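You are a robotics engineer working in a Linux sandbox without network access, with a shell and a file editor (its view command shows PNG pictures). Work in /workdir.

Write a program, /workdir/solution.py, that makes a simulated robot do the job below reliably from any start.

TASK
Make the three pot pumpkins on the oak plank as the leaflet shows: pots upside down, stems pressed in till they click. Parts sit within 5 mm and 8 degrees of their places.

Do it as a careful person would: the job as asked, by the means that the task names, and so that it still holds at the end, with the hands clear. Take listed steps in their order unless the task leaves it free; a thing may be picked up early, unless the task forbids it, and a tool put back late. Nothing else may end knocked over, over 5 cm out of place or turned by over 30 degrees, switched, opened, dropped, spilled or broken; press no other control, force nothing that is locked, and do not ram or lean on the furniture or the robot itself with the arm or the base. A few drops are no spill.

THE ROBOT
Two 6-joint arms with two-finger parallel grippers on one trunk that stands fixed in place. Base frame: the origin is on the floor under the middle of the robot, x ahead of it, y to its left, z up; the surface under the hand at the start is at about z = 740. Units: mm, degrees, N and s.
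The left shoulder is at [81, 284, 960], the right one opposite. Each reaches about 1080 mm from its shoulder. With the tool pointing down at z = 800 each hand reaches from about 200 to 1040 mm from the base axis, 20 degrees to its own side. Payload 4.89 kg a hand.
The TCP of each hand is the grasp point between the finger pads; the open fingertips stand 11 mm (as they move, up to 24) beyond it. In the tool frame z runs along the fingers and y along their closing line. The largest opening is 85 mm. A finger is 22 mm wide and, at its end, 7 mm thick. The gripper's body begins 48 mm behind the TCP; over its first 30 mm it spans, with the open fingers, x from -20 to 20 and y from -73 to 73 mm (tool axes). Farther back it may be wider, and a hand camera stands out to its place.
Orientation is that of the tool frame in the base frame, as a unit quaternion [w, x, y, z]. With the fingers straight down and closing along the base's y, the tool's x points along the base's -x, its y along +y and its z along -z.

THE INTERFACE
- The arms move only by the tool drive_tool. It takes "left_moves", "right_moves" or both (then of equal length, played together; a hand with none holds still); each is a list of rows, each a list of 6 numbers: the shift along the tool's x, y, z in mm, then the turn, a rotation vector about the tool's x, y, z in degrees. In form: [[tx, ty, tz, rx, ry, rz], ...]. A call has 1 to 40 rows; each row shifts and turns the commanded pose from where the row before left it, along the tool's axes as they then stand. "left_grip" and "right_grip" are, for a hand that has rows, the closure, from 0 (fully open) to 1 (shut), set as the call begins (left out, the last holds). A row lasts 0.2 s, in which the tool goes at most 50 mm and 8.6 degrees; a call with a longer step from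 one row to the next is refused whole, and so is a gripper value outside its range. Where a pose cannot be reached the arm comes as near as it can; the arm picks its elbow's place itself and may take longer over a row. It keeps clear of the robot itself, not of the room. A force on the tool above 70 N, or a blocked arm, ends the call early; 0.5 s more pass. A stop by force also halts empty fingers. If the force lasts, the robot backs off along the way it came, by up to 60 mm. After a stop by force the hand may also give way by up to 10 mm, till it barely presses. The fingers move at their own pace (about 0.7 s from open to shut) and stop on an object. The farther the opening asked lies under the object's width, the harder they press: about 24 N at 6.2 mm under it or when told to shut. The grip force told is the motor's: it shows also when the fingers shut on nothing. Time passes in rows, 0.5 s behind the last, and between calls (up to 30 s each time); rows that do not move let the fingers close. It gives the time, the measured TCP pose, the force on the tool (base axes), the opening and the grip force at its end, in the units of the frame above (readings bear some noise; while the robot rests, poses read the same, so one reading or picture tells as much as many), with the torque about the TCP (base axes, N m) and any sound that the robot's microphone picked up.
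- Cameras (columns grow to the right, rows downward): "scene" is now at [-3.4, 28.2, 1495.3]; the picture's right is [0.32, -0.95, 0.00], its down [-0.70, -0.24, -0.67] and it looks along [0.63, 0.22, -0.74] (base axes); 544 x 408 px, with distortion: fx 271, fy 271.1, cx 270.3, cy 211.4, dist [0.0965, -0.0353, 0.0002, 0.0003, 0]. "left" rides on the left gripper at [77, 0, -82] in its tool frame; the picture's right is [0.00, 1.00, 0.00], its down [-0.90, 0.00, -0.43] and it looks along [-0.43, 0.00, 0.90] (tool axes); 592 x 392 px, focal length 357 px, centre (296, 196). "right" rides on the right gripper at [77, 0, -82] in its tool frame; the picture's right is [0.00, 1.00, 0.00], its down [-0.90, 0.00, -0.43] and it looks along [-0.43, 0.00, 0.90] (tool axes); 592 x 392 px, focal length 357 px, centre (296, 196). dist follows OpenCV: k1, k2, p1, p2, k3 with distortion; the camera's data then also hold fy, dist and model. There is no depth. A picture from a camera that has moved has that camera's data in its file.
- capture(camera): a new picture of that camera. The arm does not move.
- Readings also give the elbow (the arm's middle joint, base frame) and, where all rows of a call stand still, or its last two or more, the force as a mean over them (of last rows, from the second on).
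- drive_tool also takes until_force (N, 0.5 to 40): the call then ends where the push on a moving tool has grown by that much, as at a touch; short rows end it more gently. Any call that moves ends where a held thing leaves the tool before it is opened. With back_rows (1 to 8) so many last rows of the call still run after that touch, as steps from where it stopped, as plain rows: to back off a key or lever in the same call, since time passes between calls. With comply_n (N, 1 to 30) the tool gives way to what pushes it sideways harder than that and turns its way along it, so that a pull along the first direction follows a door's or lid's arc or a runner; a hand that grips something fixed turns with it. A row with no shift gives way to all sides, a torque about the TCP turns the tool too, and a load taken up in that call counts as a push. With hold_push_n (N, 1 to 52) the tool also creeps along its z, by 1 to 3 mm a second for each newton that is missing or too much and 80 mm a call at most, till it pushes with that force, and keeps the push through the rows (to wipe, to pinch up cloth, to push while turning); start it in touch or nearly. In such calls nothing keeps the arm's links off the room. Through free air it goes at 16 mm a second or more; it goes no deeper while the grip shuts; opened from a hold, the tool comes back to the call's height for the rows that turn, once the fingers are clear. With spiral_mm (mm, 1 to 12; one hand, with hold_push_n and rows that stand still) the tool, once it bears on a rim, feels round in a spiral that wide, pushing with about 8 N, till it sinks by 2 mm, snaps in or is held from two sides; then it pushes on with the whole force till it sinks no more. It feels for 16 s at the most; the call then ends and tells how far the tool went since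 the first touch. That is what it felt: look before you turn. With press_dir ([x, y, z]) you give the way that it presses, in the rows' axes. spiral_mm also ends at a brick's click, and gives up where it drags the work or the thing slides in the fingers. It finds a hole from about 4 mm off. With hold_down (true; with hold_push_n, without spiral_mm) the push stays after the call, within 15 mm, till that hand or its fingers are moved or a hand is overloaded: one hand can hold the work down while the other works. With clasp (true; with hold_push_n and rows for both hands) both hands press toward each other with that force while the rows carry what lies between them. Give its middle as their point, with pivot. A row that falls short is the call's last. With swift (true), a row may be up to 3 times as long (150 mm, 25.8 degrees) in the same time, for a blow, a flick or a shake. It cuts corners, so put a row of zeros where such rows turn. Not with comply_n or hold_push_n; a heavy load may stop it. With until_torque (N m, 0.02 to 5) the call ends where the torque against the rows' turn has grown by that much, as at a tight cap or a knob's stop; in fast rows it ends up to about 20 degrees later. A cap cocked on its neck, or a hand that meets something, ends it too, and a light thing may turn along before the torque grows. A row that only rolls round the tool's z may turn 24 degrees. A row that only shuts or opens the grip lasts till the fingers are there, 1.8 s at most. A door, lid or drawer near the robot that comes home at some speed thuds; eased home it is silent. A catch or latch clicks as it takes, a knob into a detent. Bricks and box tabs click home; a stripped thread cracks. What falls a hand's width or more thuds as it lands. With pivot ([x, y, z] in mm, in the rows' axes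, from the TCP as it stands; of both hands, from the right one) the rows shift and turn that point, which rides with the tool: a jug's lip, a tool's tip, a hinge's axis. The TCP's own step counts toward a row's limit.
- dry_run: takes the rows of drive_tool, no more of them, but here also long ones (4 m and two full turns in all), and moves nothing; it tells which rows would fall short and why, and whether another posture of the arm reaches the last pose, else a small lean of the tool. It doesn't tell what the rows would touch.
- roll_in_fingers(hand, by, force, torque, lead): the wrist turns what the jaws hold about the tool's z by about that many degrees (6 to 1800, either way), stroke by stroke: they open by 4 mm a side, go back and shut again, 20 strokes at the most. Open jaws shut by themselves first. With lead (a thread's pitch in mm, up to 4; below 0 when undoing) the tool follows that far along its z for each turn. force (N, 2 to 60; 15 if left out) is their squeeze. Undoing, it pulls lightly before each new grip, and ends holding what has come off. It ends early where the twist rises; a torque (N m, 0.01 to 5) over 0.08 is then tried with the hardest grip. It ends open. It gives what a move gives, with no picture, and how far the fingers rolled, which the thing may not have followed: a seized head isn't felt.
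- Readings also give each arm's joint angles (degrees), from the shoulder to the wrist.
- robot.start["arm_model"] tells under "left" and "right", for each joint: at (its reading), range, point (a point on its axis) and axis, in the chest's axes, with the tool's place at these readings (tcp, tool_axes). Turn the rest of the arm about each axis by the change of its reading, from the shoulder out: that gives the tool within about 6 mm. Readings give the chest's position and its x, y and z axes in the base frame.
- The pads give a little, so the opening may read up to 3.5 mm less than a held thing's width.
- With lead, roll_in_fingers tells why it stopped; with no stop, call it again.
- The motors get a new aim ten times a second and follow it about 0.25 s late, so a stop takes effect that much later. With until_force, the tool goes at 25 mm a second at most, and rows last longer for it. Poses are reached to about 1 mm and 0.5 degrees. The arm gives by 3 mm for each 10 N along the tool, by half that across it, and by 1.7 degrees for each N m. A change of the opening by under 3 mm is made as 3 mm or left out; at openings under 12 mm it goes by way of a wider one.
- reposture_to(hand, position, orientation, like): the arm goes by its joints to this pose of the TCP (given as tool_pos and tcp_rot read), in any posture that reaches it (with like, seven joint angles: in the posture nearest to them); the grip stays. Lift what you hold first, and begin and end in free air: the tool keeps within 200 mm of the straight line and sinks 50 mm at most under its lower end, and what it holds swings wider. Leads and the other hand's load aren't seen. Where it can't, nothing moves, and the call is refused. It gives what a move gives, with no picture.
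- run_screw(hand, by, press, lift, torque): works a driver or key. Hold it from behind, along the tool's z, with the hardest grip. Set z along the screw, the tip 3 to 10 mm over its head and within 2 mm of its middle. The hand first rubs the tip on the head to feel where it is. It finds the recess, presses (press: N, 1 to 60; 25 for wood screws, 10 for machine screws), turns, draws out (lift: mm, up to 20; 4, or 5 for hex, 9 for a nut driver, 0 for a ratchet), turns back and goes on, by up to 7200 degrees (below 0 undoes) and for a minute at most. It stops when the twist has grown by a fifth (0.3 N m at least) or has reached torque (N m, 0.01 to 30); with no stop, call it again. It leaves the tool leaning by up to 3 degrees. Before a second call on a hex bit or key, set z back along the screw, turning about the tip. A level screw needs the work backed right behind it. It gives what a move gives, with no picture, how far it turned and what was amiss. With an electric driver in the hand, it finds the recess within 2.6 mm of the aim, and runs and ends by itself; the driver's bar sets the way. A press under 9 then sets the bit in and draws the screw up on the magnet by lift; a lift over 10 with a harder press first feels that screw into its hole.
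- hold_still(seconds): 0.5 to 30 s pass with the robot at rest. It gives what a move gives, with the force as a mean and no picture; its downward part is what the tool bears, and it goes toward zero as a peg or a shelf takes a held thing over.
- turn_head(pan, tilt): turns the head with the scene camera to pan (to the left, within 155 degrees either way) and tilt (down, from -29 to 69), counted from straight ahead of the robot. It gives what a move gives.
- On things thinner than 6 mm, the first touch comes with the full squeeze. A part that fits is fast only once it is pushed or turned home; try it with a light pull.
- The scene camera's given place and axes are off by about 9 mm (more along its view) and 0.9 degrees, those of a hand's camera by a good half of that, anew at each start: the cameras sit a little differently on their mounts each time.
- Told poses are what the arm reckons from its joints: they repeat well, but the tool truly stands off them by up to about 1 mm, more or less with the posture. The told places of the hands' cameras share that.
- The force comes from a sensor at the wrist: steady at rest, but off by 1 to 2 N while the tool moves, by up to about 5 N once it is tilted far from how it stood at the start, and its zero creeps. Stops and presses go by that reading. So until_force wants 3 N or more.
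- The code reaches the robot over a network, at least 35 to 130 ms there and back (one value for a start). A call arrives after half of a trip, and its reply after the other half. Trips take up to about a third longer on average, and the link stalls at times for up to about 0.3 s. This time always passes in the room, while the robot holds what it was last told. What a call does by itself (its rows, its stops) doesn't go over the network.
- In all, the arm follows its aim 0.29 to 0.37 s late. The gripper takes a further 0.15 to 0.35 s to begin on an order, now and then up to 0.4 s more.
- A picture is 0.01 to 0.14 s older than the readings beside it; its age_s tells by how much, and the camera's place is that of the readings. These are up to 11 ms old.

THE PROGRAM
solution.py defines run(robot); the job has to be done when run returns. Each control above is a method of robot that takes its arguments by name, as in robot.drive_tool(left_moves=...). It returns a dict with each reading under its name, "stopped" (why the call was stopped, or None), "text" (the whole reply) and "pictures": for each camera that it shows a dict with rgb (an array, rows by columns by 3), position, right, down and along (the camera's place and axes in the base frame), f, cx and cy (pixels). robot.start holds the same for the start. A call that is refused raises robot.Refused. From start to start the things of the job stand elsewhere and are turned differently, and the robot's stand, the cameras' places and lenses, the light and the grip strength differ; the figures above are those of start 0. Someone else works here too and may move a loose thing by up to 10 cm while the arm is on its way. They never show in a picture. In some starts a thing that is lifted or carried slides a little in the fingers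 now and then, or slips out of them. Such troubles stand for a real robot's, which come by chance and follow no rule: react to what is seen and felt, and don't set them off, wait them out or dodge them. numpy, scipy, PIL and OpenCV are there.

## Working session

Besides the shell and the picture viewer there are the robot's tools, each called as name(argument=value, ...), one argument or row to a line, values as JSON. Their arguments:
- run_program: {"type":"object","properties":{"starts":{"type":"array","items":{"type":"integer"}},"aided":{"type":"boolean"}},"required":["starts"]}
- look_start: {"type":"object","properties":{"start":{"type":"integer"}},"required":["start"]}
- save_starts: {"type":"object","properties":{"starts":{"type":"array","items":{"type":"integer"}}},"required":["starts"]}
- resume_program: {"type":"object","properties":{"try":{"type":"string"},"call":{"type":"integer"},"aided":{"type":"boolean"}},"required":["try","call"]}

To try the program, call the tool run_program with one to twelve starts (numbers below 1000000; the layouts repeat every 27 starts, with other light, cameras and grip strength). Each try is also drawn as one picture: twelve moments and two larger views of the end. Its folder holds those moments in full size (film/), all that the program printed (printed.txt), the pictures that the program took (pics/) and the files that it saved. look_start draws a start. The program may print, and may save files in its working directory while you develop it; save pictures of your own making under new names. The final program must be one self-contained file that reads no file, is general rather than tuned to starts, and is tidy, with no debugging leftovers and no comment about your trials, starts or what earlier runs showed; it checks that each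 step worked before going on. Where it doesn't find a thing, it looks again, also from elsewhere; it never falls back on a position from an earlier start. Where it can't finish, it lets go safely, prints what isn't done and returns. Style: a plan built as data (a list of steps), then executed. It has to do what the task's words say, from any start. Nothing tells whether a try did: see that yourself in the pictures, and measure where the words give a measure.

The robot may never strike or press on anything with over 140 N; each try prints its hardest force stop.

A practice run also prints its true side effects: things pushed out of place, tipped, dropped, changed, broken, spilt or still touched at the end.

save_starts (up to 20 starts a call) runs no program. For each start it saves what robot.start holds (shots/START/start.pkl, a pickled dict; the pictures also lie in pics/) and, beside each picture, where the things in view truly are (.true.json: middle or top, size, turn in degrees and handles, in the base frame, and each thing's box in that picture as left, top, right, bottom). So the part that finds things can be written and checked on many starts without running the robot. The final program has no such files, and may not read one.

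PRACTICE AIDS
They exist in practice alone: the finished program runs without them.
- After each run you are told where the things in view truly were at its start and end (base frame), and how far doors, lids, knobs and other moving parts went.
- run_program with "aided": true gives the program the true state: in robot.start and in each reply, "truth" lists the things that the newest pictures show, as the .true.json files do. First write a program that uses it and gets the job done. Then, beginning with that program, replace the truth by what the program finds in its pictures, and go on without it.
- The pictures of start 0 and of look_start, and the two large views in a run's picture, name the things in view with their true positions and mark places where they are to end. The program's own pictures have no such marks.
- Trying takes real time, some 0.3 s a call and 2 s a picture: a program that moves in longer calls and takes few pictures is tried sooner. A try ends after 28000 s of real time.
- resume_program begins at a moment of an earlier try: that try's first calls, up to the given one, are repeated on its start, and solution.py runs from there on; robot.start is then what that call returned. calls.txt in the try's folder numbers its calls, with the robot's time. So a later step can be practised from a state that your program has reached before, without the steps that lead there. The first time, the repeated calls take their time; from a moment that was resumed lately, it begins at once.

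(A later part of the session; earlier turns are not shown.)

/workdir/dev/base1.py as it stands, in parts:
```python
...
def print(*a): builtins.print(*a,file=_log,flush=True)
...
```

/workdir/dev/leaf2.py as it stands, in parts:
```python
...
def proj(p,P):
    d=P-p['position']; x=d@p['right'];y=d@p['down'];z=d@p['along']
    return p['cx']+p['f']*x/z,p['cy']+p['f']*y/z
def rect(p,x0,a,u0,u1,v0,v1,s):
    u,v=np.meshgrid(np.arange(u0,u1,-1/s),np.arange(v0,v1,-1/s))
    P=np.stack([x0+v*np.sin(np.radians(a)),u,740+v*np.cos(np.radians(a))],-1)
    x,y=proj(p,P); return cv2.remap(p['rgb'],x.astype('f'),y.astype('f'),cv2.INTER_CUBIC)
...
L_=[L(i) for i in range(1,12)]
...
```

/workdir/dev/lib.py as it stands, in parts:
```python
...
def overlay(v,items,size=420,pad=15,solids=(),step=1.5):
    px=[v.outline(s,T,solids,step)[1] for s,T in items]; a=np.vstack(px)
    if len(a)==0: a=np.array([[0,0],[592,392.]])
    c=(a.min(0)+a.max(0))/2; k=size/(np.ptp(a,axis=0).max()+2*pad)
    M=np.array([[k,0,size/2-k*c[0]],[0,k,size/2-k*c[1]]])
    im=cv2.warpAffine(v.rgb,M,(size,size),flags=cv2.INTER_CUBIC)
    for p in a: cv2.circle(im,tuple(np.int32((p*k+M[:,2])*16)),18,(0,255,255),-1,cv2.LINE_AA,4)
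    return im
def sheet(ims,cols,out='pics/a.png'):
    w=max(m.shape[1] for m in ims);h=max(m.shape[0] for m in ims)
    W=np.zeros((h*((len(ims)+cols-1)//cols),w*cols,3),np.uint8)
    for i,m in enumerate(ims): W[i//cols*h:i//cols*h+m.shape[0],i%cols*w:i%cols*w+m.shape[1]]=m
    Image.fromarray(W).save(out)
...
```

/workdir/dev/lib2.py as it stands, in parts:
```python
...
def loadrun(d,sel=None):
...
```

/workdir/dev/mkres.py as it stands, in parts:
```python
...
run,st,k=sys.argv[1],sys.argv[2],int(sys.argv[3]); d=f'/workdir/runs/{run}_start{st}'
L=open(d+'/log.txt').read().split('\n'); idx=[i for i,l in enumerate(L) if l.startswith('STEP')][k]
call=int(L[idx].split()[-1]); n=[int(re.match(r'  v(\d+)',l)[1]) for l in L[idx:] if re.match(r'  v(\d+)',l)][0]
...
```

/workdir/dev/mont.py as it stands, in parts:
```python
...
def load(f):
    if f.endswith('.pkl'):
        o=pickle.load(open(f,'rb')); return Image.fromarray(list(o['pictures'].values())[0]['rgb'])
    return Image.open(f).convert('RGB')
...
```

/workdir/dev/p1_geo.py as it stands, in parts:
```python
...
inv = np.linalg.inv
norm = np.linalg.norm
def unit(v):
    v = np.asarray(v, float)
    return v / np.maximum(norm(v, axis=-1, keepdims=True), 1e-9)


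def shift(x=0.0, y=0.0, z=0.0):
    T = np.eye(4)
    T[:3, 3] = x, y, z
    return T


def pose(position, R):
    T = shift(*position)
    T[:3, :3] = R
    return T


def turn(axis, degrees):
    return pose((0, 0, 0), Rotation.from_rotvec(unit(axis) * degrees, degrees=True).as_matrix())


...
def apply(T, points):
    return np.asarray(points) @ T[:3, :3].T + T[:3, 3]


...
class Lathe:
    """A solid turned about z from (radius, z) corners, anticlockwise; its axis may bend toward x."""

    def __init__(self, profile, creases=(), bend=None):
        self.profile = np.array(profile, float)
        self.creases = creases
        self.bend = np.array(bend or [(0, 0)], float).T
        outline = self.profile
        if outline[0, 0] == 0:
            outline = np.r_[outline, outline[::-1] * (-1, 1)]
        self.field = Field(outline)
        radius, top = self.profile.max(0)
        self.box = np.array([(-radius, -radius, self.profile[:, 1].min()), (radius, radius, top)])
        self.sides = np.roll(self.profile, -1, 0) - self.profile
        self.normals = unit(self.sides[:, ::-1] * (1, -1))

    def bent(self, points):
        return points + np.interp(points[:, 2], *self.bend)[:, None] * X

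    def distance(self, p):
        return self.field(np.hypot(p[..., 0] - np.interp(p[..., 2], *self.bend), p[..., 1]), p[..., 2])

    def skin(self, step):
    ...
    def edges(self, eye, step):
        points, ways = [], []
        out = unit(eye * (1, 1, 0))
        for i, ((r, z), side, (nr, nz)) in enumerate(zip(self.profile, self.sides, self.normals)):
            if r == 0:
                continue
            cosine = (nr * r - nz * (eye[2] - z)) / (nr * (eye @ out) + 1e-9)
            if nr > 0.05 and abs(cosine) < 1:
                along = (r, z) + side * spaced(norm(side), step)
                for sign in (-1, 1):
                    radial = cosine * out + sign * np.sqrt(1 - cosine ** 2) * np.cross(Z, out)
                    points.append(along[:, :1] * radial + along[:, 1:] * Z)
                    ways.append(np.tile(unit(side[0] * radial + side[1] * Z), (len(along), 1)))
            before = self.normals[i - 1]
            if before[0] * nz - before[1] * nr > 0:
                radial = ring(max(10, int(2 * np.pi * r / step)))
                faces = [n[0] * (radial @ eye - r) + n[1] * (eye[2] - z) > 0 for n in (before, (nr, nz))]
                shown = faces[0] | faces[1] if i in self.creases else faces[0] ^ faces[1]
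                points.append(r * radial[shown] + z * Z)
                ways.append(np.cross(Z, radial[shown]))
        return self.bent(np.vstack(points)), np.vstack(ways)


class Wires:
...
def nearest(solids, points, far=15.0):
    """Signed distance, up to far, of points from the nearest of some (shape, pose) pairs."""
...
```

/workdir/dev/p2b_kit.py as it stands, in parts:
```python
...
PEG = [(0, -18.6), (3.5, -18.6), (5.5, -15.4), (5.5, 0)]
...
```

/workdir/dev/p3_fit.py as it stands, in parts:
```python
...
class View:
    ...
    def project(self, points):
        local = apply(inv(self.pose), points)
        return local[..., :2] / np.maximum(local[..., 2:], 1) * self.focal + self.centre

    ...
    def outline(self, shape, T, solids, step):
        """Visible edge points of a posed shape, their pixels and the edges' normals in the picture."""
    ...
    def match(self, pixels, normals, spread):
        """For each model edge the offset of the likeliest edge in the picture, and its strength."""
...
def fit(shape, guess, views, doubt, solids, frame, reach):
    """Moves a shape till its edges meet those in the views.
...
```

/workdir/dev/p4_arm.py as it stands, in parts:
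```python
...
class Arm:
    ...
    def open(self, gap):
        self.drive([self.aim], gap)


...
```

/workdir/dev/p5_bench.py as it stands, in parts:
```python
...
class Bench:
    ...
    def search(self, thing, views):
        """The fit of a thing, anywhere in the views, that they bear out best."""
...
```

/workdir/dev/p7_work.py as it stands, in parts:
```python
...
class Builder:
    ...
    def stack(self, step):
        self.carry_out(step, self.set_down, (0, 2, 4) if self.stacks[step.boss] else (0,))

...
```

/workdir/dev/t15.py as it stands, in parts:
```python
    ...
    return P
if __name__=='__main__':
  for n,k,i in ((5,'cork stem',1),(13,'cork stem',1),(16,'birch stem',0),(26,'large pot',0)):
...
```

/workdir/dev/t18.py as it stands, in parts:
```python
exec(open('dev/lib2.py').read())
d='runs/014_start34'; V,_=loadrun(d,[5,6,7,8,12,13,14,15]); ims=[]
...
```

View /workdir/pics/a.png

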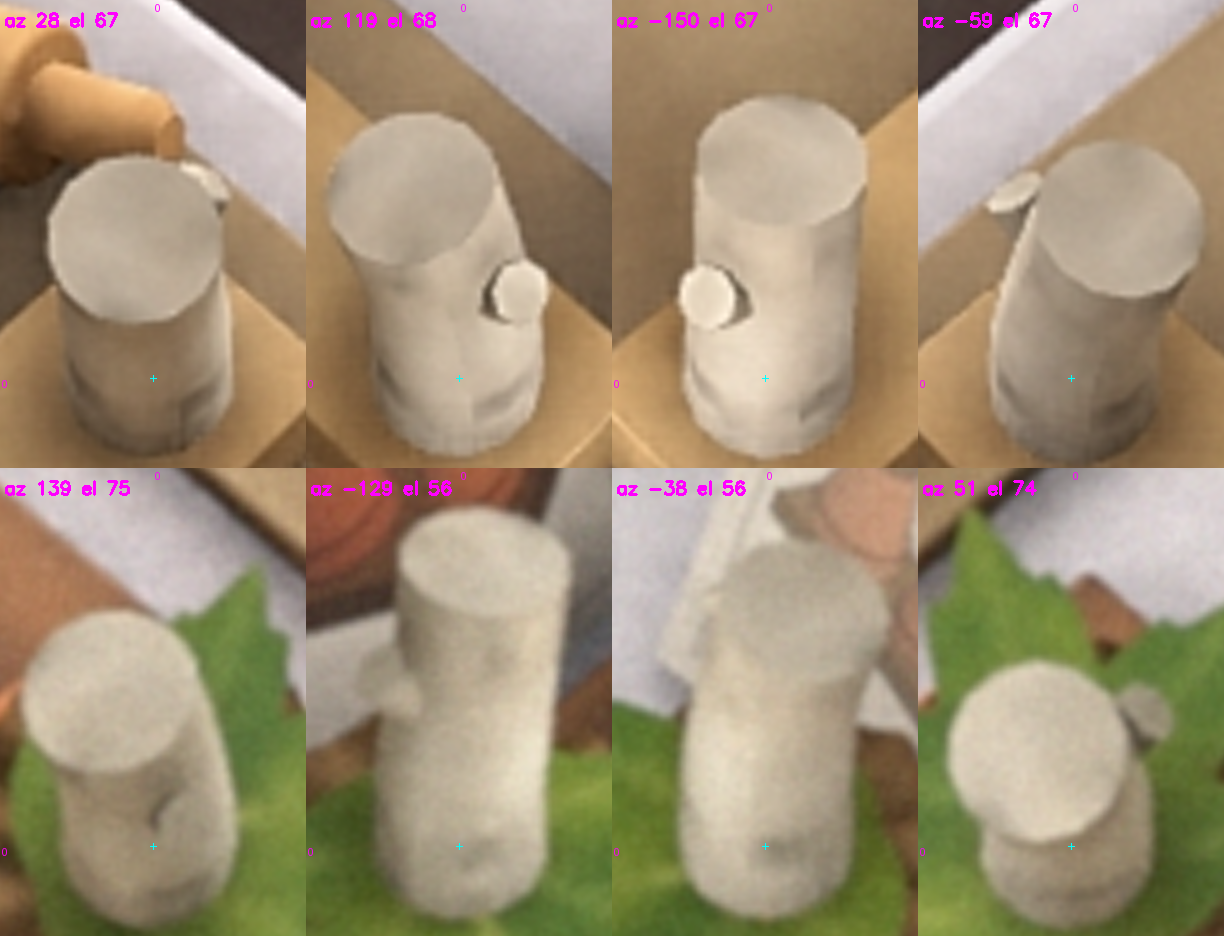

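```bash
cd /workdir && python3 - <<'E'
p='dev/p1_geo.py'; s=open(p).read()
s=s.replace('''    """A solid turned about z from (radius, z) corners, anticlockwise; its axis may bend toward x."""

    def __init__(self, profile, creases=(), bend=None):
        self.profile = np.array(profile, float)
        self.creases = creases
        self.bend = np.array(bend or [(0, 0)], float).T
''','''    """A solid turned about z from (radius, z) corners, anticlockwise."""

    def __init__(self, profile, creases=()):
        self.profile = np.array(profile, float)
        self.creases = creases
''')
s=s.replace('''    def bent(self, points):
        return points + np.interp(points[:, 2], *self.bend)[:, None] * X

    def distance(self, p):
        return self.field(np.hypot(p[..., 0] - np.interp(p[..., 2], *self.bend), p[..., 1]), p[..., 2])
''','''    def bent(self, points):
        return points

    def distance(self, p):
        return self.field(np.hypot(p[..., 0], p[..., 1]), p[..., 2])
''')
s=s.replace('''        return self.bent(np.vstack(points)), np.vstack(ways)

''','''        points, ways = np.vstack(points), np.vstack(ways)
        return self.bent(points), unit(self.bent(points + 0.1 * ways) - self.bent(points))


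class Twig(Lathe):
    """A turned solid that bends above z = 0 and has a knot, given as a shape and its pose.

    spine: rows of z, the axis' x and y there, and how the cross section slopes along x and y.
    """

    def __init__(self, profile, creases, spine, knot):
        super().__init__(profile, creases)
        self.spine, self.knot = np.array(spine, float), knot

    def warp(self, p):
        x, y, slope_x, slope_y = (np.interp(p[..., 2], self.spine[:, 0], column) for column in self.spine.T[1:])
        return np.stack([x, y, slope_x * p[..., 0] + slope_y * p[..., 1]], -1)

    def bent(self, points):
        return points + self.warp(points)

    def distance(self, p):
        return np.minimum(super().distance(p - self.warp(p - self.warp(p))), nearest([self.knot], p, np.inf))

    def edges(self, eye, step):
        (shape, T), (points, ways) = self.knot, super().edges(eye, step)
        more, more_ways = shape.edges(apply(inv(T), eye), step / 2)
        return np.r_[points, apply(T, more)], np.r_[ways, more_ways @ T[:3, :3].T]

''')
open(p,'w').write(s)
p='dev/p2b_kit.py'; s=open(p).read()
old=s[s.index("TWIG = "):s.index("CORK = ")]
s=s.replace(old,'''TWIG = Twig(PEG + [(9.3, 0), (8.9, 6), (8.1, 24), (7.6, 41.2), (0, 41.2)], (1, 4, 7),
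            [(0, 0, 0, 0, 0), (14, 0.5, 0, -0.07, 0), (28, 1.9, 0, -0.14, 0), (41.2, 4.1, 0, -0.2, 0)],
            (Lathe([(0, -8), (3.6, -8), (3, 0), (0, 0)], (2,)), shift(-8, 2, 27) @ turn(Z, 165) @ turn(Y, 45)))
''')
open(p,'w').write(s)
E
cat > dev/twig.py <<'E'
exec(open('dev/lib2.py').read())
import sys,re
def upright_sets(dirs):
    out=[]
    for d in dirs:
        L=open(d+'/log.txt').read().split('\n'); ns=[]
        for l in L:
            m=re.match(r'  v(\d+)',l)
            if m: ns.append(int(m[1])); continue
            if l.startswith('measure birch') and re.search(r'true tilt [01] ',l) and len(ns)>=4:
                V,_=loadrun(d,ns[-4:]); V=list(V.values()); t=[t for t in V[-1].o['truth'] if 'birch' in t['name']][0]
                c=np.array(re.search(r'at \[(.*?)\]',l)[1].split(),float); y=float(re.search(r'yaw (-?\d+)',l)[1])
                T=shift(*c)@turn(Z,y)@shift(-1.2,0,-11.3)
                ok=[v for v in V if v.gap>80]
                out.append((d,ok,shift(*T[:3,3])@turn(Z,t['yaw']),t['yaw'],y))
            if not l.startswith('  '): ns=[]
    return out
def make(p):
    zs=np.array([0,1/3,2/3,1])*p[0]
    return Twig(PEG+[(p[1],0),(p[2],zs[1]),(p[3],zs[2]),(p[4],p[0]),(0,p[0])],(1,4,7),
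      [(0,0,0,0,0),(zs[1],p[5],p[8],p[11]/30,p[12]/30),(zs[2],p[6],p[9],p[11]/15,p[12]/15),(zs[3],p[7],p[10],p[11]/10,p[12]/10)],
      (Lathe([(0,-8),(p[13],-8),(p[14],0),(0,0)],(2,)),shift(*p[15:18])@turn(Z,p[18]*10)@turn(Y,p[19]*10)))
P0=np.array([41.2,9.3,8.55,8.0,7.6, .5,1.9,4.1, 0,0,0, -2.4,0, 3.6,3, -8,2,27,16.5,4.5])
if __name__=='__main__':
    S=upright_sets(sys.argv[1:]); items=[[v,T] for d,V,T,y,_ in S for v in V]; print(len(items),'views')
    p=P0.copy()
    if os.path.exists('dev/twig.npy'): p=np.load('dev/twig.npy')
    for it,spread in enumerate([3,3,2.5,2,2,1.5,1.5,1.2,1.2,1.2]):
        sh=make(p); rows=[];gs=[];ws=[]
        alts=[make(p+.05*e) for e in np.eye(len(p))]
        for item in items:
            v,T=item; T=item[1]=fit(sh,T,[v],(1,1,.3,.001,.001,.001),[],np.eye(3),2).pose
            eye=apply(inv(T),v.pose[:3,3])
            pts,px,nr=v.outline(sh,T,[],1.0); g,s=v.match(px,nr,spread); J=[]
            for a in alts:
                q,w=a.edges(eye,1.0); q=apply(T,q); i=norm(pts[:,None]-q,axis=-1).argmin(1); qq=v.project(q[i]); n2=unit(v.project(q[i]+.1*(w[i]@T[:3,:3].T))-qq)[:,::-1]*(1,-1)
                n2*=np.sign((n2*nr).sum(1))[:,None]
                J.append(np.clip(((qq-px)*n2).sum(1)/.05,-5,5))
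            J=np.array(J).T; w=s**2/(1+(g/(.6*spread))**2)
            N=np.c_[nr]; Pm=np.linalg.solve(N.T@(w[:,None]*N),N.T*w); J-=N@(Pm@J); g=g-N@(Pm@g)
            rows.append(J);gs.append(g);ws.append(w)
        J,g,w=np.vstack(rows),np.hstack(gs),np.hstack(ws)
        p=p+np.linalg.solve(J.T@(w[:,None]*J)+np.eye(len(p))*3,J.T@(w*g)-1*(p-P0)); print(np.sqrt((w*g*g).sum()/w.sum()).round(3),p)
    np.save('dev/twig.npy',p); sh=make(p)
    sheet([overlay(v,[(sh,T)],size=300,pad=8,step=1.5) for v,T in items[:16]],4)
E
rm -f dev/twig.npy; OMP_NUM_THREADS=1 python3 dev/twig.py runs/014_start34
```

```text
8 views
0.986 [41.11  9.47  8.81  8.21  7.73  0.04  1.46  3.92  0.05  0.    0.72 -1.99 -0.15  3.6   3.09 -7.8   2.23 27.31 16.15  4.39]
0.701 [40.97  9.55  8.8   8.27  7.76 -0.13  1.29  3.84  0.07  0.06  0.95 -1.88 -0.38  3.35  3.06 -7.74  2.32 27.39 15.95  4.39]
0.603 [41.02  9.54  8.81  8.25  7.76 -0.11  1.19  3.84  0.06  0.05  1.   -1.84 -0.47  3.22  3.02 -7.66  2.3  27.57 15.94  4.28]
0.523 [41.1   9.52  8.82  8.28  7.75 -0.13  1.21  3.85  0.06  0.06  1.01 -1.83 -0.52  3.2   2.93 -7.68  2.24 27.62 16.01  4.11]
0.522 [41.15  9.51  8.81  8.29  7.74 -0.13  1.2   3.85  0.06  0.06  1.02 -1.82 -0.55  3.19  2.86 -7.72  2.19 27.76 16.02  4.01]
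0.439 [41.22  9.5   8.81  8.3   7.73 -0.13  1.22  3.86  0.06  0.07  1.02 -1.81 -0.57  3.29  2.81 -7.79  2.13 27.72 16.08  3.89]
0.432 [41.26  9.49  8.81  8.3   7.72 -0.13  1.22  3.87  0.06  0.08  1.02 -1.81 -0.58  3.39  2.76 -7.87  2.08 27.66 16.12  3.79]
0.386 [41.3   9.49  8.8   8.31  7.72 -0.12  1.24  3.87  0.05  0.09  1.02 -1.81 -0.59  3.49  2.74 -7.95  2.02 27.63 16.19  3.8 ]
0.384 [41.3   9.49  8.8   8.32  7.72 -0.12  1.26  3.88  0.05  0.1   1.02 -1.81 -0.58  3.57  2.73 -7.98  2.   27.6  16.23  3.77]
0.386 [41.31  9.49  8.8   8.32  7.72 -0.13  1.26  3.88  0.05  0.11  1.02 -1.81 -0.59  3.66  2.73 -8.01  1.97 27.59 16.23  3.75]
```

View /workdir/pics/a.png

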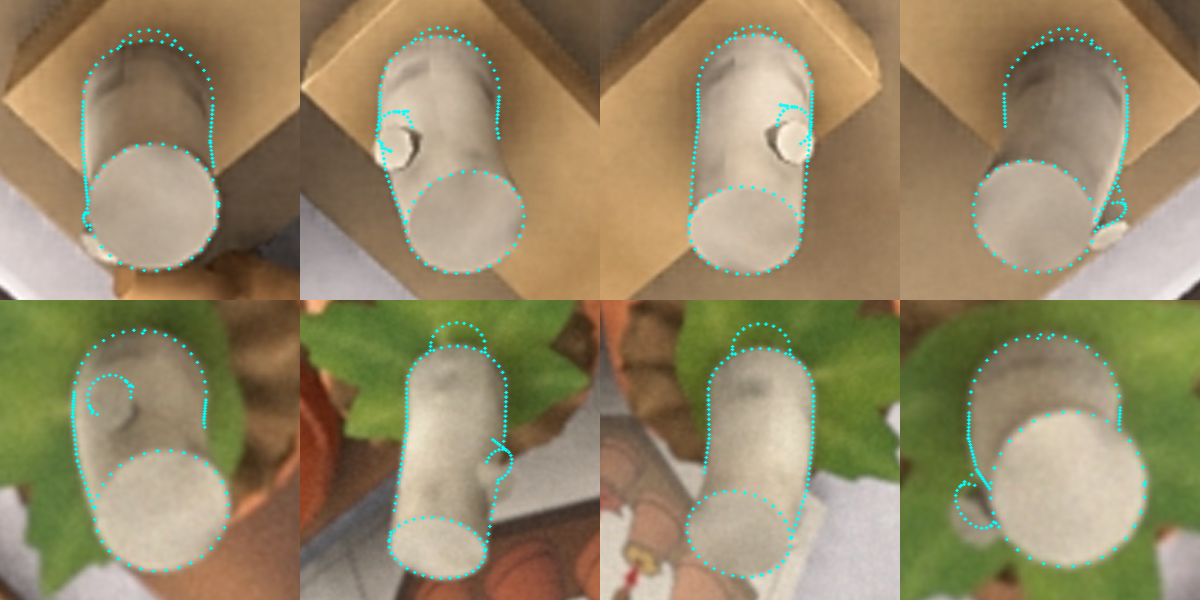

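```bash
cd /workdir && sed -i 's/P0=np.array.*/P0=np.array([41.3,9.49,8.8,8.32,7.72,-.1,1.26,3.88,.05,.11,1.02,-1.8,-.55, 3.6,3.1, -8,2.3,33,16.2,4.0])\nFL=Block((-50,-50,-30),(50,50,-.3))/; s/,\[\],np.eye(3),2)/,[(FL,T)],np.eye(3),2)/; s/v.outline(sh,T,\[\],1.0)/v.outline(sh,T,[(FL,T)],1.0)/; s/size=300,pad=8,step=1.5)/size=300,pad=8,step=1.5,solids=[(FL,T)])/' dev/twig.py; rm dev/twig.npy; OMP_NUM_THREADS=1 python3 dev/twig.py runs/014_start34 | tail -2
```

```text
0.316 [41.46  9.45  8.78  8.35  7.7  -0.18  1.23  3.86  0.02  0.12  1.04 -1.75 -0.64  3.39  2.92 -8.16  2.07 33.28 16.57  4.33]
0.319 [41.46  9.45  8.77  8.34  7.7  -0.21  1.2   3.85  0.02  0.12  1.04 -1.76 -0.64  3.4   2.92 -8.17  2.07 33.28 16.57  4.35]
```

View /workdir/pics/a.png

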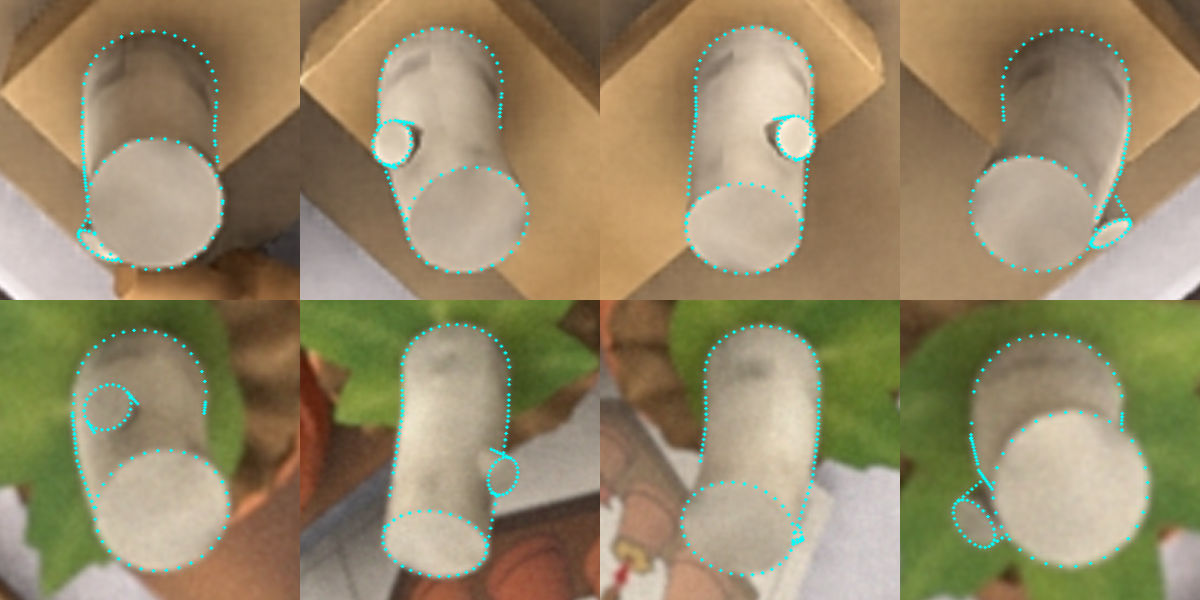

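```bash
cd /workdir && cat dev/leaf_all.py; cat dev/leaf2.py | head -40; ls runs | head -20
```

```text
import pickle,json,numpy as np,cv2
from PIL import Image
def proj(p,P):
    d=P-p['position']; x=d@p['right'];y=d@p['down'];z=d@p['along']
    x,y=x/z,y/z
    if 'dist' in p:
        k=p['dist']; r2=x*x+y*y; s=1+k[0]*r2+k[1]*r2*r2
        x,y=x*s+2*k[2]*x*y+k[3]*(r2+2*x*x),y*s+k[2]*(r2+2*y*y)+2*k[3]*x*y
    return p['cx']+p['f']*x,p['cy']+p.get('fy',p['f'])*y
T=[]
for s in range(27):
    d=pickle.load(open(f'shots/{s}/start.pkl','rb'));p=d['pictures']['scene']
    pl=[t for t in json.load(open(f'shots/{s}/pics/000_scene.true.json'))['things'] if 'plank' in t['name']][0]['centre']
    u,v=np.meshgrid(np.linspace(220,-200,290),np.linspace(260,-120,260))
    P=np.stack([pl[0]+65+v*np.sin(np.radians(20)),pl[1]+u,740+v*np.cos(np.radians(20))],-1)
    x,y=proj(p,P); T.append(cv2.remap(p['rgb'],x.astype('f'),y.astype('f'),cv2.INTER_CUBIC))
T+= [T[0]*0]*3
Image.fromarray(np.vstack([np.hstack(T[i*6:i*6+6]) for i in range(5)])).save('pics/a.png')
import pickle,numpy as np,cv2
from PIL import Image
def L(i):
    return pickle.load(open(f'runs/005_start0/cap{i:02d}.pkl','rb'))['pictures']['left']
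def proj(p,P):
    d=P-p['position']; x=d@p['right'];y=d@p['down'];z=d@p['along']
    return p['cx']+p['f']*x/z,p['cy']+p['f']*y/z
def rect(p,x0,a,u0,u1,v0,v1,s):
    u,v=np.meshgrid(np.arange(u0,u1,-1/s),np.arange(v0,v1,-1/s))
    P=np.stack([x0+v*np.sin(np.radians(a)),u,740+v*np.cos(np.radians(a))],-1)
    x,y=proj(p,P); return cv2.remap(p['rgb'],x.astype('f'),y.astype('f'),cv2.INTER_CUBIC)
from scipy.optimize import minimize
def cost(q):
    c=0
    A=[rect(L_[i],q[0],q[1],150,20,100,20,1.5).astype('f').mean(2) for i in (0,1,2,3)]
    return -sum(np.corrcoef(A[0].ravel(),a.ravel())[0,1] for a in A[1:])
L_=[L(i) for i in range(1,12)]
best=min(((cost([x,a]),x,a) for x in range(900,940,3) for a in range(10,35,2)))
r=minimize(cost,best[1:],method='Nelder-Mead');print(best,r.x,r.fun)
x0,a=r.x
Image.fromarray(rect(L_[1],x0,a,150,10,100,25,12)).save('pics/a.png')
Image.fromarray(np.hstack([rect(L_[5],x0,a,270,130,120,10,8),rect(L_[7],x0,a,375,280,125,15,8)])).save('pics/b.png')
002_start1
004_start0
005_start0
006_start0
006_start20
007_start0
007_start2
007_start20
007_start25
008_start0
009_start0
010_start27
010_start31
010_start32
010_start34
010_start40
010_start43
010_start46
010_start48
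010_start49
```

```bash
cd /workdir && cat > dev/leaf3.py <<'E'
exec(open('dev/leaf2.py').read().split("Image.fromarray")[0])
A=[]
for i in range(len(L_)):
    P=np.array([x0+55*np.sin(np.radians(a)),115,740+55*np.cos(np.radians(a))]); x,y=proj(L_[i],P); print(i,round(x),round(y),round(np.linalg.norm(P-L_[i]['position'])))
top=np.hstack([rect(L_[i],x0,a,140,95,85,40,9) for i in (0,1,2)])
bot=np.hstack([rect(L_[i],x0,a,260,215,115,60,9) for i in (4,5,6)])
Image.fromarray(np.vstack([top,bot])).save('pics/a.png')
E
python3 dev/leaf3.py
```

```text
(np.float64(-2.945272387738768), 915, 32) [915.05994633  32.06566568] -2.9456497886646127
0 371 154 177
1 378 161 160
2 320 160 157
3 435 162 168
4 263 159 157
5 125 161 173
6 31 162 194
7 -149 159 250
8 11 -80 234
9 215 -80 201
10 425 -80 206
```

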